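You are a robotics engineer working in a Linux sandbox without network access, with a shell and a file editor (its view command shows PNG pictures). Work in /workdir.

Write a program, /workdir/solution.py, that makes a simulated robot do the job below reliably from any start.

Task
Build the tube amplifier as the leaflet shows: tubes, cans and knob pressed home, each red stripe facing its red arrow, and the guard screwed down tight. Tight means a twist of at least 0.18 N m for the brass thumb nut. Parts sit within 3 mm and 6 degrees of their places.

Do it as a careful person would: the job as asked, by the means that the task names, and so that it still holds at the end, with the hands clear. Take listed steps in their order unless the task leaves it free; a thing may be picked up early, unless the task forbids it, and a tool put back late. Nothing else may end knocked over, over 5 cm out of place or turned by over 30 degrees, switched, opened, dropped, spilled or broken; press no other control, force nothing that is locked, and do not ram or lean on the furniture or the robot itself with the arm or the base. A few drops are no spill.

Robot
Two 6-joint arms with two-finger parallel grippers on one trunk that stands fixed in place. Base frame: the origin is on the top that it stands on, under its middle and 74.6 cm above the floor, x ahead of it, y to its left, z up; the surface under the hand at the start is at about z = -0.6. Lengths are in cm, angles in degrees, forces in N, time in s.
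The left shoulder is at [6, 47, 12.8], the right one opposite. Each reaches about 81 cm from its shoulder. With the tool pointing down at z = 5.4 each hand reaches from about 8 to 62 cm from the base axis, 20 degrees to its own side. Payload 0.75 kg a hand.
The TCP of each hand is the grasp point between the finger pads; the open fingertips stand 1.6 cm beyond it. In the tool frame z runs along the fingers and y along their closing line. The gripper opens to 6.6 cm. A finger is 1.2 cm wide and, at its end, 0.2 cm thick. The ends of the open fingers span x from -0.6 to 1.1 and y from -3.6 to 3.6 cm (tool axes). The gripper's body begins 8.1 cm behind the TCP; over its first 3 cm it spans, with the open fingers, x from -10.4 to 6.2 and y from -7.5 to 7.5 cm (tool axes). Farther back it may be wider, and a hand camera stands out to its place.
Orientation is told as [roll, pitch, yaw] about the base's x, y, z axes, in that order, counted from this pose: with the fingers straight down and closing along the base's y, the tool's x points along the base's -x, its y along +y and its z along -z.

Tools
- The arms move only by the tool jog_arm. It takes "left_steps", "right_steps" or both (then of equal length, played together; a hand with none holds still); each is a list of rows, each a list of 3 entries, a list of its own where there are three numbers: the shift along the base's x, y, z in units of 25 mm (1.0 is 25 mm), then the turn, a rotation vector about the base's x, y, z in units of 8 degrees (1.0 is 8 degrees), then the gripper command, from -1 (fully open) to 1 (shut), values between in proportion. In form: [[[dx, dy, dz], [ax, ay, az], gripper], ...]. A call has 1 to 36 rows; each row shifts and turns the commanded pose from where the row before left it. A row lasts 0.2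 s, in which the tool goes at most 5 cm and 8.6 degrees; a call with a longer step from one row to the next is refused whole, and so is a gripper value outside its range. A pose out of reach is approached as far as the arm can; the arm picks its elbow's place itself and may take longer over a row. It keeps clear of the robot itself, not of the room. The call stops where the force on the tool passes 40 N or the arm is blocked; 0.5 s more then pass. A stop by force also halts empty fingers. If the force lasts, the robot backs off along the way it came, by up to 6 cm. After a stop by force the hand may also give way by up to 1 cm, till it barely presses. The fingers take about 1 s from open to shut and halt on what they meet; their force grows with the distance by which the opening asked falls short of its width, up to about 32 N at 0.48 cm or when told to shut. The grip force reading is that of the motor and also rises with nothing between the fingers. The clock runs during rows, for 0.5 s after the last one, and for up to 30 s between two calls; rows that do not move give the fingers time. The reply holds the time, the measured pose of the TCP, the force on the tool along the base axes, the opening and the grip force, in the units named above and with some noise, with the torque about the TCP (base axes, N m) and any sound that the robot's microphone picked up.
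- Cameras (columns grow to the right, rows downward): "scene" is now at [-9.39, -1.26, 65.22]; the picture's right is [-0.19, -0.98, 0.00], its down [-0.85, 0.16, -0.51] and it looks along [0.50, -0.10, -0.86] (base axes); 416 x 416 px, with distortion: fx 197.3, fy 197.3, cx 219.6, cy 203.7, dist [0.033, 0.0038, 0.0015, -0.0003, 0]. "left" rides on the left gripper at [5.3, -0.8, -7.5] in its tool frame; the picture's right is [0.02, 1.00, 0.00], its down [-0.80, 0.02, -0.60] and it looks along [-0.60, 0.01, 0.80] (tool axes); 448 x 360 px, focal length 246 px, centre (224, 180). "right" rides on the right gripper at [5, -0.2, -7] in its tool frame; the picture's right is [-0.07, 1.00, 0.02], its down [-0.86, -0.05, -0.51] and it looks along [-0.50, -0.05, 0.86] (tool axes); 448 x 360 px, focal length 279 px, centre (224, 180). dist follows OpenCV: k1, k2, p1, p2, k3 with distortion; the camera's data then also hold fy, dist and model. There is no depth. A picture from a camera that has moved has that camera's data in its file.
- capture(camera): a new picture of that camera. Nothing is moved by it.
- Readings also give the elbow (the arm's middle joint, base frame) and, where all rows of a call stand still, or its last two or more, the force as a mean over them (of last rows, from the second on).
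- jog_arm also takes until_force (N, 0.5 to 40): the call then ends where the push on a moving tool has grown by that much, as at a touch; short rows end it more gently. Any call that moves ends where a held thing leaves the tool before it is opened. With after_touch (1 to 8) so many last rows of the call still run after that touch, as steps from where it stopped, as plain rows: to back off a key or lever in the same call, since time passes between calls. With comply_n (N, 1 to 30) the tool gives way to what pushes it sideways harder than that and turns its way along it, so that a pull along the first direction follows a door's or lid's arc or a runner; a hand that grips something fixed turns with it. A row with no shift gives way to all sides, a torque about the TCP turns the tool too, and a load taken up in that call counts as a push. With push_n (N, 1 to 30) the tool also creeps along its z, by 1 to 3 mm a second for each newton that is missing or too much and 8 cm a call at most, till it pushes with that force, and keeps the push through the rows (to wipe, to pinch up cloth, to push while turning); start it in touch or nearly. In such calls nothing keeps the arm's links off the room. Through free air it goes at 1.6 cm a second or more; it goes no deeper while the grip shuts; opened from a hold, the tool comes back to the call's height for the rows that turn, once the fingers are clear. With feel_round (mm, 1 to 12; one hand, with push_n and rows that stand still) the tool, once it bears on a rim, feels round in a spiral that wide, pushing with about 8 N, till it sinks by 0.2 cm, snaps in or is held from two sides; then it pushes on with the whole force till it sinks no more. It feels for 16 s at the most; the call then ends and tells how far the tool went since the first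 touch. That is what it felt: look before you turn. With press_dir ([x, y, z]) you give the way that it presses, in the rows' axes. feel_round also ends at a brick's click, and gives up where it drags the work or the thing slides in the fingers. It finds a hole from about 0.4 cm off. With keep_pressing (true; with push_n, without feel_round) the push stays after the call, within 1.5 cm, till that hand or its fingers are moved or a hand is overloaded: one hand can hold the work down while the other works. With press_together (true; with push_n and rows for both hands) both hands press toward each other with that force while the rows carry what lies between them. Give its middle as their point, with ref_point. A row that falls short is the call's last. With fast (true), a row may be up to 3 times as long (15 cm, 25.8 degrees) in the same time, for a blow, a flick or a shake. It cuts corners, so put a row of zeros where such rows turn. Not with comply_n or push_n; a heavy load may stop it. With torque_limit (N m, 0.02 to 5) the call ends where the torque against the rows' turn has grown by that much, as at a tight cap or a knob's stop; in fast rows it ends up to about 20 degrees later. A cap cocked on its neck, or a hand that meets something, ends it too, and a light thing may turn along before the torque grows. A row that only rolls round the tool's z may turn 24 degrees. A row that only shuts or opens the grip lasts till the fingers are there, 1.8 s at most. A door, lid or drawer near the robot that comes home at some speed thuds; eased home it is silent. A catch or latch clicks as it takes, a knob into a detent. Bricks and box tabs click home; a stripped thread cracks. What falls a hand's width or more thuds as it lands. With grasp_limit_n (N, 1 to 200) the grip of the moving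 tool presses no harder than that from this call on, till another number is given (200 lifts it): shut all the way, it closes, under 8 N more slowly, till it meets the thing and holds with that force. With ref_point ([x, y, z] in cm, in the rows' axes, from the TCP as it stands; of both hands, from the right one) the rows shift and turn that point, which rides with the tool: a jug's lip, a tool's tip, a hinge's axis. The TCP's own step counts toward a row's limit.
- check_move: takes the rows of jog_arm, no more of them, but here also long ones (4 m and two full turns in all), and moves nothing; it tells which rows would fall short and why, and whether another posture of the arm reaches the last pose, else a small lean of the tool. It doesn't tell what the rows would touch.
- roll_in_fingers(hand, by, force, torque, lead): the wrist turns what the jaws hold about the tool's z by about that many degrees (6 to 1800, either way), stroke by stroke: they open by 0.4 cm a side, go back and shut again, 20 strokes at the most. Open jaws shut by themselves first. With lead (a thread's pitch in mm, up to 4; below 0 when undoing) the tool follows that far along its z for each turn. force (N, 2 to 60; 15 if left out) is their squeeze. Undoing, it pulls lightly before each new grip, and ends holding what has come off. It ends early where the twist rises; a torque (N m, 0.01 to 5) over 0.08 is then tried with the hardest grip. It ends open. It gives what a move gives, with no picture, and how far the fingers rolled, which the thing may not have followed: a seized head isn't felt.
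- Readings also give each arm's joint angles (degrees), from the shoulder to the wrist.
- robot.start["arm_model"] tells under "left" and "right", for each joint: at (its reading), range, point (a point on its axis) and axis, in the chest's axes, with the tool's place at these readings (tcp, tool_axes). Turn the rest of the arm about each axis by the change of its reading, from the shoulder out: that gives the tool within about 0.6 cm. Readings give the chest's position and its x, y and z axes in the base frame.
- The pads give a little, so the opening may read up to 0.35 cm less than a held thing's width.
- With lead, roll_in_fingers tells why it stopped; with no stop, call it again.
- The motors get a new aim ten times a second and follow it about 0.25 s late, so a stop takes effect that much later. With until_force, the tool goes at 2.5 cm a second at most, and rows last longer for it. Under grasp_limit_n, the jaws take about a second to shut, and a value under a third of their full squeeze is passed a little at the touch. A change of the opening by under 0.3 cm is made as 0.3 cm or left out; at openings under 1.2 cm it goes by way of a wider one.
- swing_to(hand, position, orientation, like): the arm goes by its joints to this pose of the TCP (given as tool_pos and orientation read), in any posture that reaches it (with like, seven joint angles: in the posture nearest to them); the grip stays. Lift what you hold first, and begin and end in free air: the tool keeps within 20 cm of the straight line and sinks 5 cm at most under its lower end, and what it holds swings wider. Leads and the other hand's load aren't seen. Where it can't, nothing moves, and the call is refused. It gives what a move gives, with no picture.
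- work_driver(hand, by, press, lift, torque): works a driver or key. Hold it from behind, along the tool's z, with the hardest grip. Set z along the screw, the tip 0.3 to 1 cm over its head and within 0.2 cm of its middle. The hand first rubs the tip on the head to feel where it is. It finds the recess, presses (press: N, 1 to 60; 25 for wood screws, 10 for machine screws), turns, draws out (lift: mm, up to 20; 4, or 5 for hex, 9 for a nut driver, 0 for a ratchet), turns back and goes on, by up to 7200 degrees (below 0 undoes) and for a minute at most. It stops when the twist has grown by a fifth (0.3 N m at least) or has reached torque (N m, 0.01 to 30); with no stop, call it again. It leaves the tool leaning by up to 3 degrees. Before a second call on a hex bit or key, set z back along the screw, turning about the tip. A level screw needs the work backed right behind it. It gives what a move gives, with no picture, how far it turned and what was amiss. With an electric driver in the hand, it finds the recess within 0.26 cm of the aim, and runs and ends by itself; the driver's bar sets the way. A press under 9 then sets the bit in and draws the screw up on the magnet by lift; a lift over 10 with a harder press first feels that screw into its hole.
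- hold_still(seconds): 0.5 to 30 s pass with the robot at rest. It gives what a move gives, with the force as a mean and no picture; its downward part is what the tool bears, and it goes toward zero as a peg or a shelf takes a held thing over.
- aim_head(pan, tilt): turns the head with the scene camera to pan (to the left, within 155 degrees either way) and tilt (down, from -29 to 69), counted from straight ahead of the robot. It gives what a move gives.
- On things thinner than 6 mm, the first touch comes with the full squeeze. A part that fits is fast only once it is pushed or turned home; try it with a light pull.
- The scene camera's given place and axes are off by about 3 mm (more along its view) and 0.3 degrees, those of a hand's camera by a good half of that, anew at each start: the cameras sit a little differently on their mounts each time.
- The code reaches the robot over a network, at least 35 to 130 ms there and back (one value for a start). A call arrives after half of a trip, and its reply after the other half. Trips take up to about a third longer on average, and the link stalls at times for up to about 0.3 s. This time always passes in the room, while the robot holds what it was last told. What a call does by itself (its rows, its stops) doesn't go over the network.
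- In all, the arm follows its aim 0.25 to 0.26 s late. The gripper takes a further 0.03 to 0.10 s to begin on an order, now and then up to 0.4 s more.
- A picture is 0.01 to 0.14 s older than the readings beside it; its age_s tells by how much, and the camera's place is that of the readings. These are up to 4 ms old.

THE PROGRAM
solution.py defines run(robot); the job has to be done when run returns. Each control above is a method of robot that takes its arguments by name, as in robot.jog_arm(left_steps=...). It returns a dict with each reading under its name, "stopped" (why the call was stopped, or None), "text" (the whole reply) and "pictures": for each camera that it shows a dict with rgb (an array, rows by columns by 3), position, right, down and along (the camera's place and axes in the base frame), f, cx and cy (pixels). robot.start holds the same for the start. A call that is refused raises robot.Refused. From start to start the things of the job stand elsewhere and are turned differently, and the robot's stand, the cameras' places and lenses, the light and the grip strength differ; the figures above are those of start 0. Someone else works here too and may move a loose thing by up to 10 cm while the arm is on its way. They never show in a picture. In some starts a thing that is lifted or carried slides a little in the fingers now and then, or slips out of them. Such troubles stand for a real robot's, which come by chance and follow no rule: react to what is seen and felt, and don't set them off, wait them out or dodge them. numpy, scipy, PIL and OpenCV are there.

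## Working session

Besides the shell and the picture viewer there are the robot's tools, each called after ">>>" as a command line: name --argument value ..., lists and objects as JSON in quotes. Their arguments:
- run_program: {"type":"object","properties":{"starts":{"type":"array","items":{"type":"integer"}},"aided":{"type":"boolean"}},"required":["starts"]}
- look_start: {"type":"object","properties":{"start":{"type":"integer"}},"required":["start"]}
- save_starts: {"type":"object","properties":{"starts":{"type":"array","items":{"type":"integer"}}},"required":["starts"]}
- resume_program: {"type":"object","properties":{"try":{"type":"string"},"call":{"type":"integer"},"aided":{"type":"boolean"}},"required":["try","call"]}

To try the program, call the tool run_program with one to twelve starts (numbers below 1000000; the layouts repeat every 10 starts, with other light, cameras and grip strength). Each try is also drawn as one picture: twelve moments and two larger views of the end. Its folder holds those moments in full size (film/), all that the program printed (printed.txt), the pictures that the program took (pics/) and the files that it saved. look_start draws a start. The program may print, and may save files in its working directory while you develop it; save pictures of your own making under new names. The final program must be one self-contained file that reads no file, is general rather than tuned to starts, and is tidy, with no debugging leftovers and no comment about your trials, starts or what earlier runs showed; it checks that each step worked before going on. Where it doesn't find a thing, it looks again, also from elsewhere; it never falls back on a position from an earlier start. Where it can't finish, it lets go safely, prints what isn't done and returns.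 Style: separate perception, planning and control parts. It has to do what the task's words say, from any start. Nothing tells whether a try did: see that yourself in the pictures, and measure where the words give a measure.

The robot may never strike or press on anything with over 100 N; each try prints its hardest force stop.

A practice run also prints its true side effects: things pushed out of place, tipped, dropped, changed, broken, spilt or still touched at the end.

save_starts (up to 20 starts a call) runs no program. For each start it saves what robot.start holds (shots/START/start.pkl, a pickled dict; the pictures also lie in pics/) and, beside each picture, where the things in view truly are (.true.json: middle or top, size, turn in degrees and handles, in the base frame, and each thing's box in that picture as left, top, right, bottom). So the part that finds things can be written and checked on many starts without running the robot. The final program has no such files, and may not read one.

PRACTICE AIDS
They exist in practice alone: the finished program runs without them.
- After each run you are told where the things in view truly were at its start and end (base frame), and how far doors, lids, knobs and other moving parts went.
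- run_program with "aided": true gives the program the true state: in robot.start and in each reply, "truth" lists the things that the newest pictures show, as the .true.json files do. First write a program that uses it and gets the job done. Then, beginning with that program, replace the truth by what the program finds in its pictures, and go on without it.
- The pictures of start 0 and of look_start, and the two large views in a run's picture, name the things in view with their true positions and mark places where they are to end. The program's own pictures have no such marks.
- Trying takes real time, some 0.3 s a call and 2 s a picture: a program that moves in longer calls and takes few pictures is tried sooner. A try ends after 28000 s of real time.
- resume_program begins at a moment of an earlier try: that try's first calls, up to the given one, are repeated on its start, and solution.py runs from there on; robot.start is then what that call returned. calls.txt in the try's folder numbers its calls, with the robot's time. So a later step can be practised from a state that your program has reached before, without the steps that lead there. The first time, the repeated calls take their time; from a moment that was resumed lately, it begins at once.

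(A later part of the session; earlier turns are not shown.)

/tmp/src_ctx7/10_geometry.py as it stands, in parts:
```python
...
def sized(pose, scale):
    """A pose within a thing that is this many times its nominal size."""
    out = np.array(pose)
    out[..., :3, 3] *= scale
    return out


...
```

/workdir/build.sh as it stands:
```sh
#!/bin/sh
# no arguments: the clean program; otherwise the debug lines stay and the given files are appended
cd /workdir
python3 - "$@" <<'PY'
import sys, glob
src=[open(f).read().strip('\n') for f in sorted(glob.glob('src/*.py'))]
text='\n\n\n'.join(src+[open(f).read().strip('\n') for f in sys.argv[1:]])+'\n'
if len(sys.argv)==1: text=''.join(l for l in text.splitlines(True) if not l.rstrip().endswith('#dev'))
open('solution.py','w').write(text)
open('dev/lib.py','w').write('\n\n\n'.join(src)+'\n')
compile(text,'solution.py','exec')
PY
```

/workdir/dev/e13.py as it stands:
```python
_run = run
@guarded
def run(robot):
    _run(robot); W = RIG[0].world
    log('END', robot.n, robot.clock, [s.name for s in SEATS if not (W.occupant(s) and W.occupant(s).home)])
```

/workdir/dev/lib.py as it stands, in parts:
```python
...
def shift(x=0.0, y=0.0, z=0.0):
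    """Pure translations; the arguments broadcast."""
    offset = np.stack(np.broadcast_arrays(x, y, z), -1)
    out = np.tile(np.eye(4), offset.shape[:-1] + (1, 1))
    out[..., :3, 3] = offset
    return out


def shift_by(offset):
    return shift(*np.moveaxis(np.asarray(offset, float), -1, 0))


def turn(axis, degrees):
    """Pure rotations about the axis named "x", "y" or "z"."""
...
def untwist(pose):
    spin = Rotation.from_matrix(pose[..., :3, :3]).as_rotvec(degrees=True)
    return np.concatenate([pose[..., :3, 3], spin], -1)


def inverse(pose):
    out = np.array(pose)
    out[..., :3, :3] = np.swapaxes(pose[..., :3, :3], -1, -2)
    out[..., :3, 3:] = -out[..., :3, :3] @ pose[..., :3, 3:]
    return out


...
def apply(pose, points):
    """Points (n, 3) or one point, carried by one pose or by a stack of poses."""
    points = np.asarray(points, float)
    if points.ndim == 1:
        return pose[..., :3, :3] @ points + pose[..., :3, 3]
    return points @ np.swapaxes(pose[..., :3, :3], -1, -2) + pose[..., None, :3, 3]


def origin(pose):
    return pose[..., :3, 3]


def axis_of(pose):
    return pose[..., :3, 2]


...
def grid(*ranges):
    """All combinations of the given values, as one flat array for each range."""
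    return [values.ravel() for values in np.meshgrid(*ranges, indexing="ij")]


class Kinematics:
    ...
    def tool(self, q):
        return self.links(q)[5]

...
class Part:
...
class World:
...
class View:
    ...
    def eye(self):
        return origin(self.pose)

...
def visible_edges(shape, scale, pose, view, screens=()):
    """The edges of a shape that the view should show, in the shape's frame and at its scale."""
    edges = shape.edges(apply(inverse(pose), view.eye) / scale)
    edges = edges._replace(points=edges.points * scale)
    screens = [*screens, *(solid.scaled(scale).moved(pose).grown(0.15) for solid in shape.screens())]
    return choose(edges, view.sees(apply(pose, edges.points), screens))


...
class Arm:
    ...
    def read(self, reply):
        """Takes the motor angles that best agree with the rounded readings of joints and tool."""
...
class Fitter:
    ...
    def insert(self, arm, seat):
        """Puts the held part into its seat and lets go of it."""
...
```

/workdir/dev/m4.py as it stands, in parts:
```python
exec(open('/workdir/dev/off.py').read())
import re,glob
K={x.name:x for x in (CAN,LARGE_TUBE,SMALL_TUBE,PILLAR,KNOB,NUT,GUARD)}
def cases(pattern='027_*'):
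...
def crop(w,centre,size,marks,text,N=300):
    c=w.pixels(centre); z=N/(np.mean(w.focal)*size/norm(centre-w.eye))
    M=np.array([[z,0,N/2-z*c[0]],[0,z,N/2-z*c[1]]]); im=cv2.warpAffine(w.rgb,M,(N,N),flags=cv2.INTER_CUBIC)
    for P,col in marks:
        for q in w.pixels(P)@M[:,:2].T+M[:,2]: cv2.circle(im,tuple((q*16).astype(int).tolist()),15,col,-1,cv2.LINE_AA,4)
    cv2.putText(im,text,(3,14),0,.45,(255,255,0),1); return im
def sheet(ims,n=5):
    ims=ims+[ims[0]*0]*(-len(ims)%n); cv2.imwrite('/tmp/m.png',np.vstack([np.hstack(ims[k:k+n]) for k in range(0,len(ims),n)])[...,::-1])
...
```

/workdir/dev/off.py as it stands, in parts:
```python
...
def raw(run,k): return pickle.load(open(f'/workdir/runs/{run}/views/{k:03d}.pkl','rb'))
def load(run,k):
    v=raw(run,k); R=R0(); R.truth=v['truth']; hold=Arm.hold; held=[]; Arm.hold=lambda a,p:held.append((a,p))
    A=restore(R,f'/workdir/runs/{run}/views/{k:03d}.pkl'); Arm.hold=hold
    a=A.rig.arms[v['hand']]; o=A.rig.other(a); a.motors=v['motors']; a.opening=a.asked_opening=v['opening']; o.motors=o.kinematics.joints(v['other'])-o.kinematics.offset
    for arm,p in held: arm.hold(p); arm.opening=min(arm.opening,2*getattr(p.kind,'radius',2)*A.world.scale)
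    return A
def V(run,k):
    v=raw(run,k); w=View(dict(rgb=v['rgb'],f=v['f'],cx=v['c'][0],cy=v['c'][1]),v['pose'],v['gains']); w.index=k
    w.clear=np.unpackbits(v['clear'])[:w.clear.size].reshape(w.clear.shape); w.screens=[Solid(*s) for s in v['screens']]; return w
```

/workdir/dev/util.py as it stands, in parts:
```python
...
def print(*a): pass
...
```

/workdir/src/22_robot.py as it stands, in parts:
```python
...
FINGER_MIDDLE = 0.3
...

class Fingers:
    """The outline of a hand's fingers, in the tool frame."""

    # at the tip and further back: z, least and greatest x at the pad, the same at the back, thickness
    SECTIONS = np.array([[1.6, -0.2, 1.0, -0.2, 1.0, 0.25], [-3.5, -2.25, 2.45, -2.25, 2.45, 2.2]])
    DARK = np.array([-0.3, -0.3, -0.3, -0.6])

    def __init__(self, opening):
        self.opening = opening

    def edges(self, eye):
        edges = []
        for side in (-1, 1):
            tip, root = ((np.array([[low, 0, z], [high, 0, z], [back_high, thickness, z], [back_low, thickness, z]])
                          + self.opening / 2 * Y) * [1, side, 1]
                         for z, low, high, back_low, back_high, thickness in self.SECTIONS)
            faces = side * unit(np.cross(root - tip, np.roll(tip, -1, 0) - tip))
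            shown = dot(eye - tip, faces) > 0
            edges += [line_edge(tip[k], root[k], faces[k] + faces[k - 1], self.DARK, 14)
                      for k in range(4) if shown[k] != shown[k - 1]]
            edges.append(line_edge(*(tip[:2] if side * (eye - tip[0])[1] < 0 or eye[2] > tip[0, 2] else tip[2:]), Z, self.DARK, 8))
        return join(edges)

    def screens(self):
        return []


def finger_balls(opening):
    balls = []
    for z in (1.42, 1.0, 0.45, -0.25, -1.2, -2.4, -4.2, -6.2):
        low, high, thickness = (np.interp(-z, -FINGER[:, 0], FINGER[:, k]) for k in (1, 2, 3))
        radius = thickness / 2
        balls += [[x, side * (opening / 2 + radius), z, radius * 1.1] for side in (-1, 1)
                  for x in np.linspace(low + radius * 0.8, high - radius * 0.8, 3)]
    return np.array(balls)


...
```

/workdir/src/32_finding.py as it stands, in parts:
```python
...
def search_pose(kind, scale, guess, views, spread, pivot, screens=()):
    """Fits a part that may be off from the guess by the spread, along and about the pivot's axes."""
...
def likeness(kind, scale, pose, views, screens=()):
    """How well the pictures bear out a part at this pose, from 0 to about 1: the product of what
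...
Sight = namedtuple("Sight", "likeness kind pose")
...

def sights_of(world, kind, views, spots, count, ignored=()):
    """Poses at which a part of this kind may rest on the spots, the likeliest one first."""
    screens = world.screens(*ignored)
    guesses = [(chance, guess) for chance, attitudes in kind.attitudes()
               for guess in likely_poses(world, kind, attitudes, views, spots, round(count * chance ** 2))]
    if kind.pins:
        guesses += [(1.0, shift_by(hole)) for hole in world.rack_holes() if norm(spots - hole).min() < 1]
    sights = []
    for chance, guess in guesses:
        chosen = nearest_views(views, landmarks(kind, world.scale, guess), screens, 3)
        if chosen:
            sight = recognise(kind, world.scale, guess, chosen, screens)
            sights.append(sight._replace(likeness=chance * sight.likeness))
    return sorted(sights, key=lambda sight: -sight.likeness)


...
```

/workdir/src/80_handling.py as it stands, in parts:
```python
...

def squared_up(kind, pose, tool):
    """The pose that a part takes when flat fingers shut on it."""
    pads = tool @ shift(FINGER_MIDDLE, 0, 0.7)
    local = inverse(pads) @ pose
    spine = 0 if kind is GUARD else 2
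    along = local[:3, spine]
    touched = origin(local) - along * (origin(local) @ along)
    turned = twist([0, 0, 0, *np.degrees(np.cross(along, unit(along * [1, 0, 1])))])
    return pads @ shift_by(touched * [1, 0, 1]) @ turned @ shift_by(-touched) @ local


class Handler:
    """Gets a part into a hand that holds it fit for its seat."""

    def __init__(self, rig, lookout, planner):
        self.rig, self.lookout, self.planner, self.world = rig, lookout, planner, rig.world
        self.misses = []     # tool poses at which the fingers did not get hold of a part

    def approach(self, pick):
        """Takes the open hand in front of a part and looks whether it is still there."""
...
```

View /tmp/m.png

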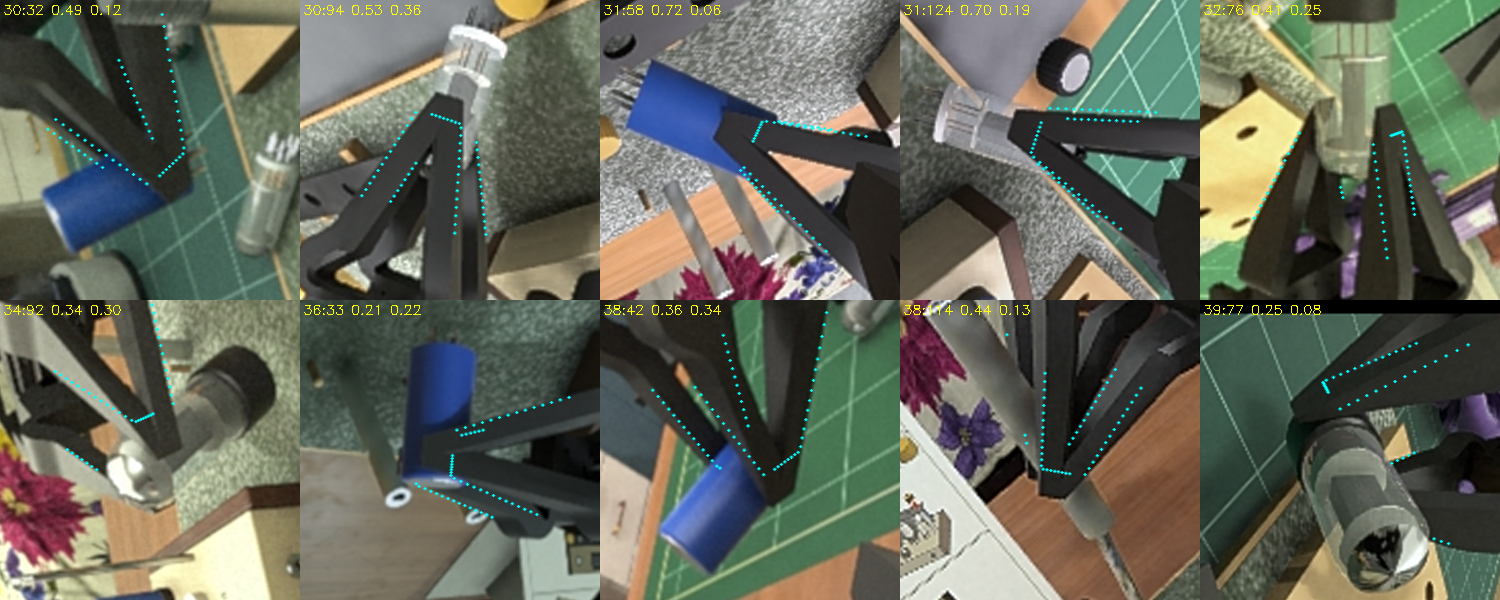

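```bash
cd /workdir && python3 - <<'E'
import sys; sys.path.insert(0,'/workdir/dev'); from ed import *
cut('src/22_robot.py', "class Fingers:", "def finger_balls(opening):", "")
s=open('src/80_handling.py').read(); sq=s[s.index("def squared_up"):s.index("class Handler")]
sub('src/80_handling.py', sq, "")
sub('src/32_finding.py', "def sights_of(", sq+'''def between_pads(kind, scale, guess, tool, view, screens, doubt):
    """The best sight in one view of a part that may have slid between the pads. `doubt` is how far
    the hand itself may be from where it is known to be in this view."""
    pads = tool @ shift(FINGER_MIDDLE, 0, 1.0)

    def sight(slide, spread):
        start = pads @ slide @ inverse(pads) @ guess
        spread = np.hypot(spread, doubt * np.array([1, 1, 1, 3, 3, 3]))
        pose = search_pose(kind, scale, start, [view], spread, inverse(start) @ pads, screens).pose
        return Sight(likeness(kind, scale, pose, [view], screens), kind, pose)

    steady = sight(np.eye(4), [0.15, 0.06, 0.15, 0.6, 2, 0.6])
    along = axis_of(inverse(pads) @ guess)
    slid = max((sight(turn("y", lean) @ shift_by(way * along), [0.35, 0.08, 0.35, 0.8, 6, 0.8])
                for way, lean in zip(*grid([-1, 0, 1], [-13, 0, 13]))), key=lambda sight: sight.likeness)
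    between_pads.scores = steady.likeness, slid.likeness  #dev
    return slid if slid.likeness > 1.3 * steady.likeness + 0.1 else steady


def sights_of(''')
E
./build.sh dev/util.py dev/e13.py; cat > dev/m6.py <<'E'
exec(open('/workdir/dev/m4.py').read())
out=[]
for r,k,v,kind,pose in cases():
    w,o=V(r,k),V(r,k+1); sc,tool=v['scale'],v['tool']; pads=tool@shift(.3,0,1)
    W=World(sc,v['chassis'],v['board'],[Part(K[p[0]],p[1]) for p in v['parts'] if not p[3]]); scr=W.screens()
    a=between_pads(kind,sc,pose,tool,w,scr,.25); s1=between_pads.scores
    g=squared_up(kind,a.pose,tool)
    b=search_pose(kind,sc,g,[o],[.25,.06,.2,.6,1.2,.6],inverse(g)@pads,scr).pose; Lb=likeness(kind,sc,b,[o],scr)
    out.append((r,k,kind.name,pose,a.pose,b,np.r_[s1,a.likeness,Lb,untwist(inverse(pads)@a.pose@inverse(pose)@pads)[[0,1,2,4]],origin(b-g)@tool[:3,:3]]))
pickle.dump(out,open('/tmp/holds.pkl','wb'))
for name in list(K)[:4]:
    a=np.array([o[6] for o in out if o[2]==name]); print(name,len(a),'steady slid Lw Lown dx dy dz pitch | own dx dy dz'); print(np.percentile(a,[5,25,50,95],axis=0).round(2))
E
time python3 dev/m6.py | sed 's/  */ /g; s/\([^0-9]\)0\./\1./g'; cat > dev/m7.py <<'E'
exec(open('/workdir/dev/m4.py').read())
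out=pickle.load(open('/tmp/holds.pkl','rb')); ims=[]
for r,k,name,p0,pa,pb,s in eval(sys.argv[1])[:9]:
    kind=K[name]; sc=raw(r,k)['scale']
    for w,p,L in ((V(r,k),pa,s[2]),(V(r,k+1),pb,s[3])):
        ims.append(crop(w,apply(p,Z*kind.length*.4),10 if p is pa else 7,[(apply(p,visible_edges(kind,sc,p,w).points),(255,0,255))],f'{r[-2:]}:{k} {L:.2f}',250))
sheet(ims,6)
E
python3 dev/m7.py "sorted(out,key=lambda o:o[6][2])"
```

```text
Traceback (most recent call last):
  File "/workdir/dev/m6.py", line 8, in <module>
    b=search_pose(kind,sc,g,[o],[.25,.06,.2,.6,1.2,.6],inverse(g)@pads,scr).pose; Lb=likeness(kind,sc,b,[o],scr)
      ~~~~~~~~~~~^^^^^^^^^^^^^^^^^^^^^^^^^^^^^^^^^^^^^^^^^^^^^^^^^^^^^^^^^^
  File "<string>", line 1113, in search_pose
  File "<string>", line 968, in fit_shape
  File "<string>", line 91, in untwist
  File "scipy/spatial/transform/_rotation.pyx", line 1143, in scipy.spatial.transform._rotation.Rotation.from_matrix
ValueError: Non-positive determinant (left-handed or null coordinate frame) in rotation matrix 0: [[ 4.24e+10 -2.67e+10  6.56e+10]
 [-2.67e+10  1.68e+10 -4.13e+10]
 [ 6.56e+10 -4.13e+10  1.01e+11]].

real	0m28.489s
user	0m28.730s
sys	0m0.102s
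Traceback (most recent call last):
  File "/workdir/dev/m7.py", line 3, in <module>
    for r,k,name,p0,pa,pb,s in eval(sys.argv[1])[:9]:
                               ~~~~^^^^^^^^^^^^^
  File "<string>", line 1, in <module>
  File "<string>", line 1, in <lambda>
IndexError: tuple index out of range
```

View /tmp/m.png

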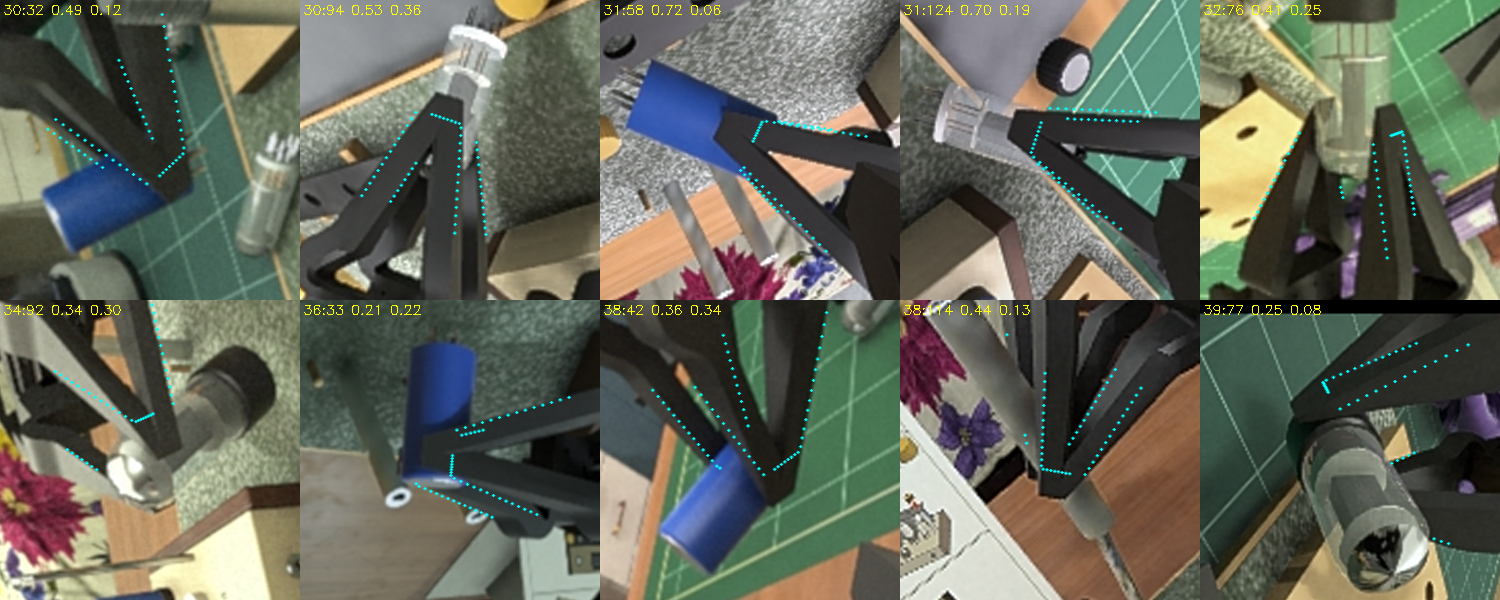

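```bash
cd /workdir && grep -A9 "^def inverse\|^def untwist" src/10_geometry.py | grep -v "^$"; python3 - <<'E'
import pickle,glob,numpy as np
for run in sorted(glob.glob('/workdir/runs/027_*')):
    worst=[]
    for f in sorted(glob.glob(run+'/views/*.pkl')):
        v=pickle.load(open(f,'rb')); e=max([np.abs(p[1][:3,:3]@p[1][:3,:3].T-np.eye(3)).max() for p in v['parts'] if p[3]]+[0])
        if e>1e-4: worst.append(f'{f[-7:-4]}:{e:.0e}')
    print(run[-2:],*worst[:12])
E
```

```text
def untwist(pose):
    spin = Rotation.from_matrix(pose[..., :3, :3]).as_rotvec(degrees=True)
    return np.concatenate([pose[..., :3, 3], spin], -1)
def inverse(pose):
    out = np.array(pose)
    out[..., :3, :3] = np.swapaxes(pose[..., :3, :3], -1, -2)
    out[..., :3, 3:] = -out[..., :3, :3] @ pose[..., :3, 3:]
    return out
def sized(pose, scale):
    """A pose within a thing that is this many times its nominal size."""
    out = np.array(pose)
30
31
32 084:2e-04 087:3e-02 091:3e-01 094:3e-01 097:4e-01 102:4e-01
34 080:8e-03 081:1e-01 106:4e-04 109:7e-03 111:1e-01 113:1e-01 115:1e-01 117:1e-01 119:1e-01 123:9e-02 126:1e-01 129:1e-01
35 098:4e-03 101:6e-02 102:6e-02
36
38
39 078:7e-04 081:1e-02 082:2e-01
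```

```bash
cd /workdir && python3 - <<'E'
import sys; sys.path.insert(0,'/workdir/dev'); from ed import *
cut('src/10_geometry.py', "def inverse(pose):", "def sized(", "def inverse(pose):\n    return np.linalg.inv(pose)\n\n\n")
import numpy as np; print(np.linalg.inv(np.full((2,4,4),np.nan)).shape, np.linalg.inv(np.zeros((0,4,4))).shape)
E
./build.sh dev/util.py dev/e13.py; time python3 dev/m6.py | sed 's/  */ /g; s/\([^0-9]\)0\./\1./g';python3 dev/m7.py "sorted(out,key=lambda o:o[6][2])"
```

```text
(2, 4, 4) (0, 4, 4)
can 36 steady slid Lw Lown dx dy dz pitch | own dx dy dz
[[ .06 .05 .06 .09 -.22 -.14 -.2 -4.03 -.16 -.03 .06]
 [ .29 .34 .32 .21 -.07 -.08 -.16 -.43 -.1 -.02 .12]
 [ .62 .67 .64 .53 -.01 .05 -.06 -.13 -.05 -. .15]
 [ 1.01 1.02 1.01 .99 .1 .15 .04 .59 .17 .03 .25]]
large tube 58 steady slid Lw Lown dx dy dz pitch | own dx dy dz
[[ . .07 . . -.34 -.16 -.55 -2.53 -.29 -.07 -.13]
 [ .22 .38 .34 .06 -.06 -.06 -.19 -.58 -.13 -.03 -.01]
 [ .47 .62 .58 .19 .03 .02 -.08 . -.02 -.01 .08]
 [ 1.04 1.1 1.09 .81 .4 .15 .05 5.07 .17 .05 .26]]
small tube 20 steady slid Lw Lown dx dy dz pitch | own dx dy dz
[[ . .03 . . -.15 -.12 -.19 -.32 -.22 -.04 -.11]
 [ .22 .29 .22 .02 -.07 -.06 -.14 -.15 -.12 -.02 -.04]
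 [ .39 .45 .39 .18 . -.01 -.09 -.02 -.08 -. .03]
 [ 1.03 1.08 1.03 .65 .17 .08 .08 .57 .03 .03 .22]]
pillar 22 steady slid Lw Lown dx dy dz pitch | own dx dy dz
[[ .1 .3 .23 .07 -.13 -.07 -.24 -.72 -.1 -.03 -.17]
 [ .35 .38 .37 .5 -.06 -.04 -.03 -.37 -.04 -.02 -.09]
 [ .64 .65 .64 .73 -.02 -. -.01 -.12 .09 -. -.07]
 [ .98 1. .98 .88 .18 .1 .07 2.17 .24 .02 .16]]
real	1m8.919s
user	1m9.098s
sys	0m0.267s
```

View /tmp/m.png

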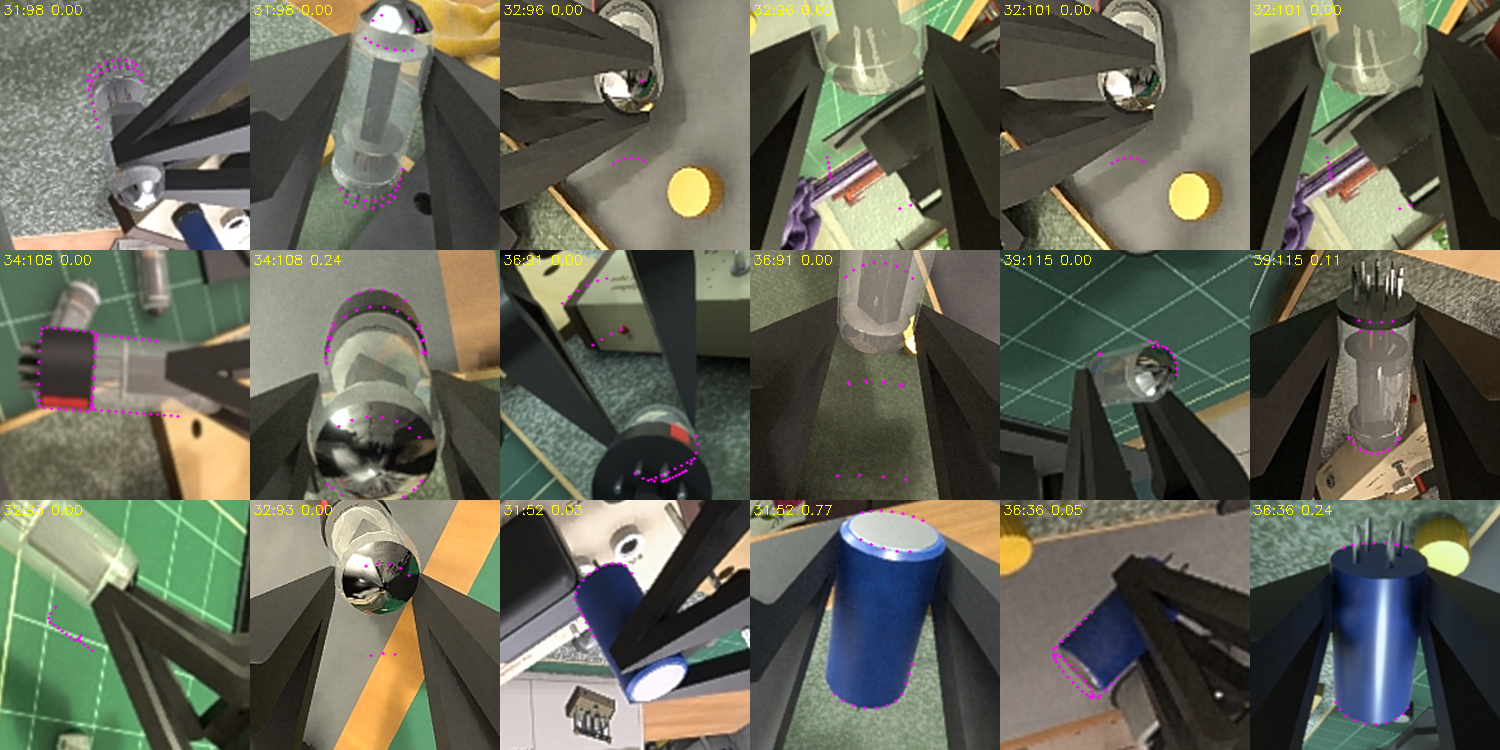

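```bash
cd /workdir && wc -l src/* && cat src/70_lookout.py
```

```text
    23 src/00_head.py
   185 src/10_geometry.py
   140 src/20_shapes.py
    48 src/22_robot.py
   270 src/24_kit.py
    23 src/25_seats.py
   100 src/26_world.py
   186 src/30_vision.py
   284 src/32_finding.py
    72 src/35_calibration.py
    78 src/50_routes.py
   328 src/52_grasps.py
   275 src/60_control.py
    53 src/62_rig.py
   279 src/70_lookout.py
   171 src/80_handling.py
   257 src/85_fitting.py
    85 src/90_assembly.py
  2857 total
# ======================================================================================
# Perception in motion: taking the cameras to where they see
# ======================================================================================

class Lookout:
    """Keeps the world up to date."""

    WORK_MIDDLE, WORK_REACH = (33.0, 0.0), (26.0, 68.0)

    def __init__(self, rig):
        self.rig = rig
        self.world = self.calibration = None

    def look(self, arm):
        """A view from a hand, in which the fingers and the other arm are ruled out."""
        view, other = arm.look(), self.rig.other(arm)
        for hand, side in itertools.product((arm, other), (-1, 1)):
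            corners = apply(hand.pose, finger_corners(hand.opening, side))[:16 if hand is arm else None]
            if view.local(corners)[:, 2].min() > 0.5:
                view.blank(corners, 5)
        view.screens = arm_solids(other.kinematics, other.q)[:3] + [PALM.moved(other.pose)]
        return view

    def look_from(self, arm, *postures):
        """A view from the first of these postures that the arm can get to, in a list that is empty if
        it gets to none."""
        try:
            self.rig.travel(arm, *postures)
        except Setback as setback:
            log("  no vantage", setback)  #dev
            print(f"A view was left out: {setback}")
            return []
        return [self.look(arm)]

    def overview(self, pan=0.0, tilt=56.0):
        self.rig.robot.aim_head(pan=pan, tilt=tilt)
        picture = self.rig.robot.capture(camera="scene")["pictures"]["scene"]
        return View(picture, camera_pose(picture))

    def find_work(self):
        """Finds the chassis with the head's camera and calibrates both arms on it."""
        rig = self.rig
        rig.unexplored = [box([-100, -150, -10], [150, 150, 13]), box([58, -150, 0], [150, 150, 31])]
        for pan, tilt in ((0, 56), (15, 50), (-15, 62)):
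            scene = self.overview(pan, tilt)
            for chassis in rough_poses(scene, CHASSIS, 0.96, [40, 0, 5.5], (20, 45), 10)[:3]:
                board = rough_poses(scene, BOARD, 0.96, origin(chassis) - 5 * Z, (18, 18), 4)[0]
                self.world = rig.world = World(0.96, chassis, board)
                self.calibration = Calibration(rig.arms, self.world)
                if all(self.calibrate(arm) for arm in self.free_arms(origin(chassis))):
                    return
        raise Setback("the chassis was not found")

    def calibrate(self, arm, wanted=6):
        """Looks at the chassis from postures that differ widely. False if it does not show."""
        world = self.world
        self.rig.park(self.rig.other(arm))
        q, _ = self.rig.space(arm).viewpoints(arm.mount, origin(world.chassis) + Z, [22, 29, 36], [5, 25, 40, 52])
        q = q[(np.abs(q[:, 3]) < 85) & (np.abs(q[:, 5]) < 140)]
        postures = [q[np.argmin(effort(q - np.median(q, 0)))]]
        while len(postures) < wanted + 3:
            postures.append(q[np.argmax(np.min([effort(q - other) for other in postures], 0))])
        gains, tries = [], 0
        while len(gains) < wanted and tries - len(gains) < (4 if gains else 2):
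            choice = np.argmin(effort(np.array(postures[:wanted - len(gains) if gains else 1]) - arm.q))
            tries += 1
            for view in self.look_from(arm, postures.pop(choice)):
                fit = find_chassis_near(view, world.scale, world.chassis, world.shapes())
                if fit.support > 0.65 and fit.count > (60 if world.parts else 100):
                    self.calibration.add(arm, arm.motors, view, CHASSIS, fit)
                    self.calibration.solve()
                    gains.append(colour_gains(view, world.scale, fit.pose))
        if gains and not world.parts:
            arm.colour_gains = np.median(gains, 0)
        self.rig.park(arm)
        return len(gains) >= wanted - 1

    def sweep(self, arm, points, needs, rng):
        """Takes pictures till each point has been seen as often as it needs, or no posture helps."""
        space, lens = self.rig.space(arm), self.look(arm)
        own = points[norm(points - arm.kinematics.shoulder) < 62]
        q = np.concatenate([rng.permutation(space.viewpoints(arm.mount, target * [1, 1, 0] + 3 * Z, [27, 31],
                                                             [rng.uniform(8, 30)])[0])[:40]
                            for target in rng.permutation(own)[:40]])
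        cameras = arm.camera(q)
        rays = points - origin(cameras)[:, None]
        worth = (sample(lens.clear, lens.pixels(apply(lens.pose @ inverse(cameras), points)))
                 * np.clip((48 - norm(rays)) / 10, 0, 1) * np.clip(-5 * unit(rays)[..., 2] - 3, 0, 1))
        for solid in self.world.screens()[:2] + STAND:
            worth *= [~solid.hides(points, eye) for eye in origin(cameras)]
        shots = []
        while (gains := np.minimum(worth, needs) @ needs).max() > 18:
            best = np.argmax(gains / (1.0 + effort(q - arm.q)))
            for view in self.look_from(arm, q[best]):
                shots.append((arm, arm.motors, view))
                needs -= np.minimum(worth[best], needs)
            worth[norm(origin(cameras) - origin(cameras[best])) < 8] *= 0.3
        return shots

    def survey(self):
        """Views of the whole work top. They also refine the calibration."""
        world = self.world
        points = free_spots(world, self.WORK_MIDDLE, self.WORK_REACH, spacing=4.0)
        points = np.concatenate([points + 1.5 * Z, points[::2] + PILLAR.length * Z])
        needs = np.where(world.placed(BOARD.levels(), world.board)[1].distance(points * [1, 1, 0]) < 12, 2.0, 0.7)
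        rng = np.random.default_rng(len(self.calibration.sightings))
        shots = []
        for arm in self.rig.arms.values():
            own = (points[:, 1] * arm.kinematics.side < 4)
            shots += self.sweep(arm, points[own], needs[own], rng)
            self.rig.park(arm)
        views = [view for _, _, view in shots]
        board, screens = fit_board(world, views).pose, world.screens()
        for arm, motors, view in shots:
            for shape, pose, hiding in ((BOARD, board, screens), (CHASSIS, world.chassis, world.shapes())):
                if len(visible_edges(shape, world.scale, pose, view, hiding).points) > 40:
                    fit = fit_shape(shape, world.scale, pose, [view], [0.5] * 6, (8, 6, 4, 3, 2), hiding)
                    if fit.support > 0.7:
                        self.calibration.add(arm, motors, view, shape, fit)
        self.calibration.solve()
        for arm, motors, view in shots:
            view.pose = arm.camera(motors + arm.kinematics.offset)
        return views

    def find_parts(self):
        """Surveys the work top anew and finds the parts that are not in their seats."""
        world = self.world
        views = self.survey()
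        world.parts = [part for part in world.parts if part.seat]
        wanted = [seat.kind for seat in SEATS if not world.occupant(seat)]
        spots = free_spots(world, self.WORK_MIDDLE, self.WORK_REACH)
        sights = [sight for kind in dict.fromkeys(wanted) for sight in sights_of(world, kind, views, spots, 12)]
        world.parts += distinct_parts(world, sights, wanted)
        self.rig.unexplored = []
        log("cal", *[np.r_[untwist(a.kinematics.foot)[3:5], a.kinematics.offset].round(1) for a in self.rig.arms.values()], np.sqrt((self.calibration.misfit ** 2).mean()).round(2), true_chassis(self.rig.robot))  #dev
        log("found", [(p.kind.name[:3], origin(p.pose).round().astype(int).tolist(), round(float(p.l), 2)) for p in world.parts if not p.seat])  #dev

    def vantage(self, arm, target, merit, distances, slants):
        """A view of the target from the side that has the most merit, in a list that is empty if
        the arm cannot get one."""
        arm.asked_opening = FULL_OPENING
        q, ways = self.rig.space(arm).viewpoints(arm.mount, target, distances, slants, squint=20)
        costs = (0.25 * effort(q - arm.q) + 0.25 * effort(q - PARKED) + norm(ways) / 14 - merit(unit(ways))
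                 + 0.5 * shortfall(arm.kinematics.slack(q), 0, 15))
        return self.look_from(arm, *q[np.argsort(costs)[:60:12]])

    def free_arms(self, target):
        """The arms that hold nothing, the one nearest to the target first."""
        return sorted((arm for arm in self.rig.arms.values() if not arm.load),
                      key=lambda arm: norm(arm.kinematics.shoulder - target))

    def views_round(self, target, count, distances, slants):
        """Views of a place from sides that differ, taken by the nearer arm."""
        arm = self.free_arms(target)[0]
        self.rig.park(self.rig.other(arm))
        views = []

        def novelty(ways):
            return sum(np.minimum(angle_between(ways, view.eye - target), 60) / 25 for view in views)

        for _ in range(count):
            views += self.vantage(arm, target, novelty, distances, slants)
        return views

    def confirm(self, part):
        """Measures a part from close by. False if it is not there."""
        scale, screens = self.world.scale, self.world.screens(part)
        distances = (24, 30) if part.kind is GUARD else np.array([0, 4, 11]) + max(16, 2.2 * part.kind.length)
        views = self.views_round(landmarks(part.kind, scale, part.pose)[0], 2, distances, (10, 25, 35, 45))
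        if not views:
            return False
        sight = recognise(part.kind, scale, part.pose, views, screens, reversal=0.7)
        log("  confirm", round(sight.likeness, 2), origin(sight.pose - part.pose), round(angle_between(axis_of(sight.pose), axis_of(part.pose))))  #dev
        for view in views: show(view, part.kind, sight.pose, "confirm")  #dev
        if sight.likeness < part.kind.doubt * (0.55 if part.seat else 1):
            return False
        part.pose, part.oriented = sight.pose, False
        self.read_stripe(part, views)
        return True

    def search_near(self, part):
        """Looks for a part round the place where it was last known to be."""
        world = self.world
        world.parts.remove(part)
        place = landmarks(part.kind, world.scale, part.pose)[0]
        place[2] = world.ground(place) + 2
        views = self.views_round(place, 3, (28, 33), (5, 18, 30))
        sights = sights_of(world, part.kind, views, free_spots(world, place, (14, 14)), 6) if views else []
        log("  search", [(round(s.likeness, 2), origin(s.pose).round(1).tolist()) for s in sights[:3]])  #dev
        world.parts += distinct_parts(world, sights, [part.kind])

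    def read_stripe(self, part, views):
        """Turns a keyed part's x axis to its stripe, if that shows. Returns how squarely it did."""
        if not part.kind.keyed:
            return 0.0
        bearing, squareness = stripe_bearing(self.world.scale, part.pose, views, self.world.screens(part))
        if squareness > (0.5 if part.oriented and abs(bearing) < 25 else 0.0):
            part.pose, part.oriented = part.pose @ turn("z", bearing), True
        return squareness

    def drift(self, view):
        """The motion that takes the chassis from where it is known to be to where the view shows it;
        None if it is not near there."""
        world = self.world
        fit = fit_shape(CHASSIS, world.scale, world.chassis, [view], [0.2, 0.2, 0.08, 0.15, 0.15, 0.3], (10, 7, 5, 3, 2),
                        world.shapes())
        log("    chassis", untwist(inverse(world.chassis) @ fit.pose), round(fit.support, 2), fit.count, true_chassis(self.rig.robot))  #dev
        if fit.count < 40:
            return np.eye(4)
        near = fit.support > 0.6 and norm(origin(fit.pose - world.chassis)) < 0.6
        return fit.pose @ inverse(world.chassis) if near else None

    def check_chassis(self):
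        """Looks whether the chassis is still in its place, and measures it anew if not."""
        world = self.world
        corners = apply(world.chassis, patch([-10, 10], [-6, 6], 0, ()))
        for view in self.views_round(origin(world.chassis) + Z, 1, (27, 33), (5, 20, 32)):
            drift = self.drift(view)
            if drift is None or norm((apply(drift, corners) - corners)[:, :2]).max() > 0.2:
                self.find_chassis_again()

    def find_chassis_again(self):
        """Measures the place of a chassis that has been moved, with all that sits on it."""
        world, before = self.world, self.world.chassis
        self.calibration.add_place(before)
        nearest, *others = self.free_arms(origin(before))
        if not self.calibrate(nearest, 3):
            self.calibration.add_place(rough_poses(self.overview(), CHASSIS, world.scale, origin(before), (13, 13), 10)[0])
            if not self.calibrate(nearest, 3):
                self.calibration.add_place(before)
                raise Setback("the chassis was not found again")
        for arm in others:
            self.calibrate(arm, 2)
        log("  chassis again", untwist(inverse(before) @ world.chassis), true_chassis(self.rig.robot))  #dev

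    def watch(self, arm, sides=(Y, -Y)):
        """Views of what an arm holds: its own, and the other hand's from one of the tool's sides."""
        middle = landmarks(arm.load.kind, self.world.scale, arm.load.pose)[0]

        def merit(ways):
            facing = (ways @ arm.pose[:3, :3] @ np.transpose(sides)).max(1)
            return 2 * facing - (ways @ axis_of(arm.load.pose)) ** 2 - self.world.clutter(middle, ways)

        return self.vantage(self.rig.other(arm), middle, merit, (16, 20, 25, 32), (5, 20, 35, 50, 64)) + [self.look(arm)]

    def measure_hold(self, arm, views):
        """Finds how a part sits between the fingers. False if the views leave that in doubt."""
        part, scale = arm.load, self.world.scale
        screens, pads = self.world.screens(part), arm.pose @ shift(FINGER_MIDDLE, 0, 1.0)
        slight, wide = [0.15, 0.06, 0.15, 0.6, 2, 0.6], [0.5, 0.08, 0.6, 0.8, 12, 0.8]

        def sight(guess, spread):
            pose = search_pose(part.kind, scale, guess, views, spread, inverse(guess) @ pads, screens).pose
            return Sight(likeness(part.kind, scale, pose, views, screens), part.kind, pose)

        best = sight(part.pose, slight)
        scores = [round(best.likeness, 2)]  #dev
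        for guess in either_end(part.kind, scale, part.pose)[:2 if part.kind.pins else 1]:
            other = sight(guess, wide)
            scores.append(round(other.likeness, 2))  #dev
            if other.likeness > 1.4 * best.likeness + 0.1:
                best = other
        log("    hold", views[0].index, untwist(inverse(pads) @ best.pose @ inverse(part.pose) @ pads), *scores, len(views), "err", true_error(arm, part.pose), true_error(arm, best.pose))  #dev
        for view in views: show(view, part.kind, best.pose, "hold")  #dev
        if best.likeness < part.kind.doubt / 2 + 0.06:
            return False
        part.oriented &= axis_of(best.pose) @ axis_of(part.pose) > 0
        part.pose = best.pose
        arm.hold(part)
        return True

    def follow_nut(self, arm, part):
        """Finds the middle of a nut on its rod, at its known height, from the hand that turns it."""
        view = self.look(arm)
        fit = search_pose(part.kind, self.world.scale, part.pose, [view], [0.2, 0.2, 0.03, 0.5, 0.5, 0.01], np.eye(4))
        log("    nut", origin(fit.pose - part.pose), round(fit.support, 2), fit.count, origin(fit.pose - self.world.seat_pose(part.seat)))  #dev
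        show(view, part.kind, fit.pose, "nut")  #dev
        if fit.support > 0.25:
            part.pose = shift_by(origin(fit.pose - part.pose) * [1, 1, 0]) @ part.pose
```

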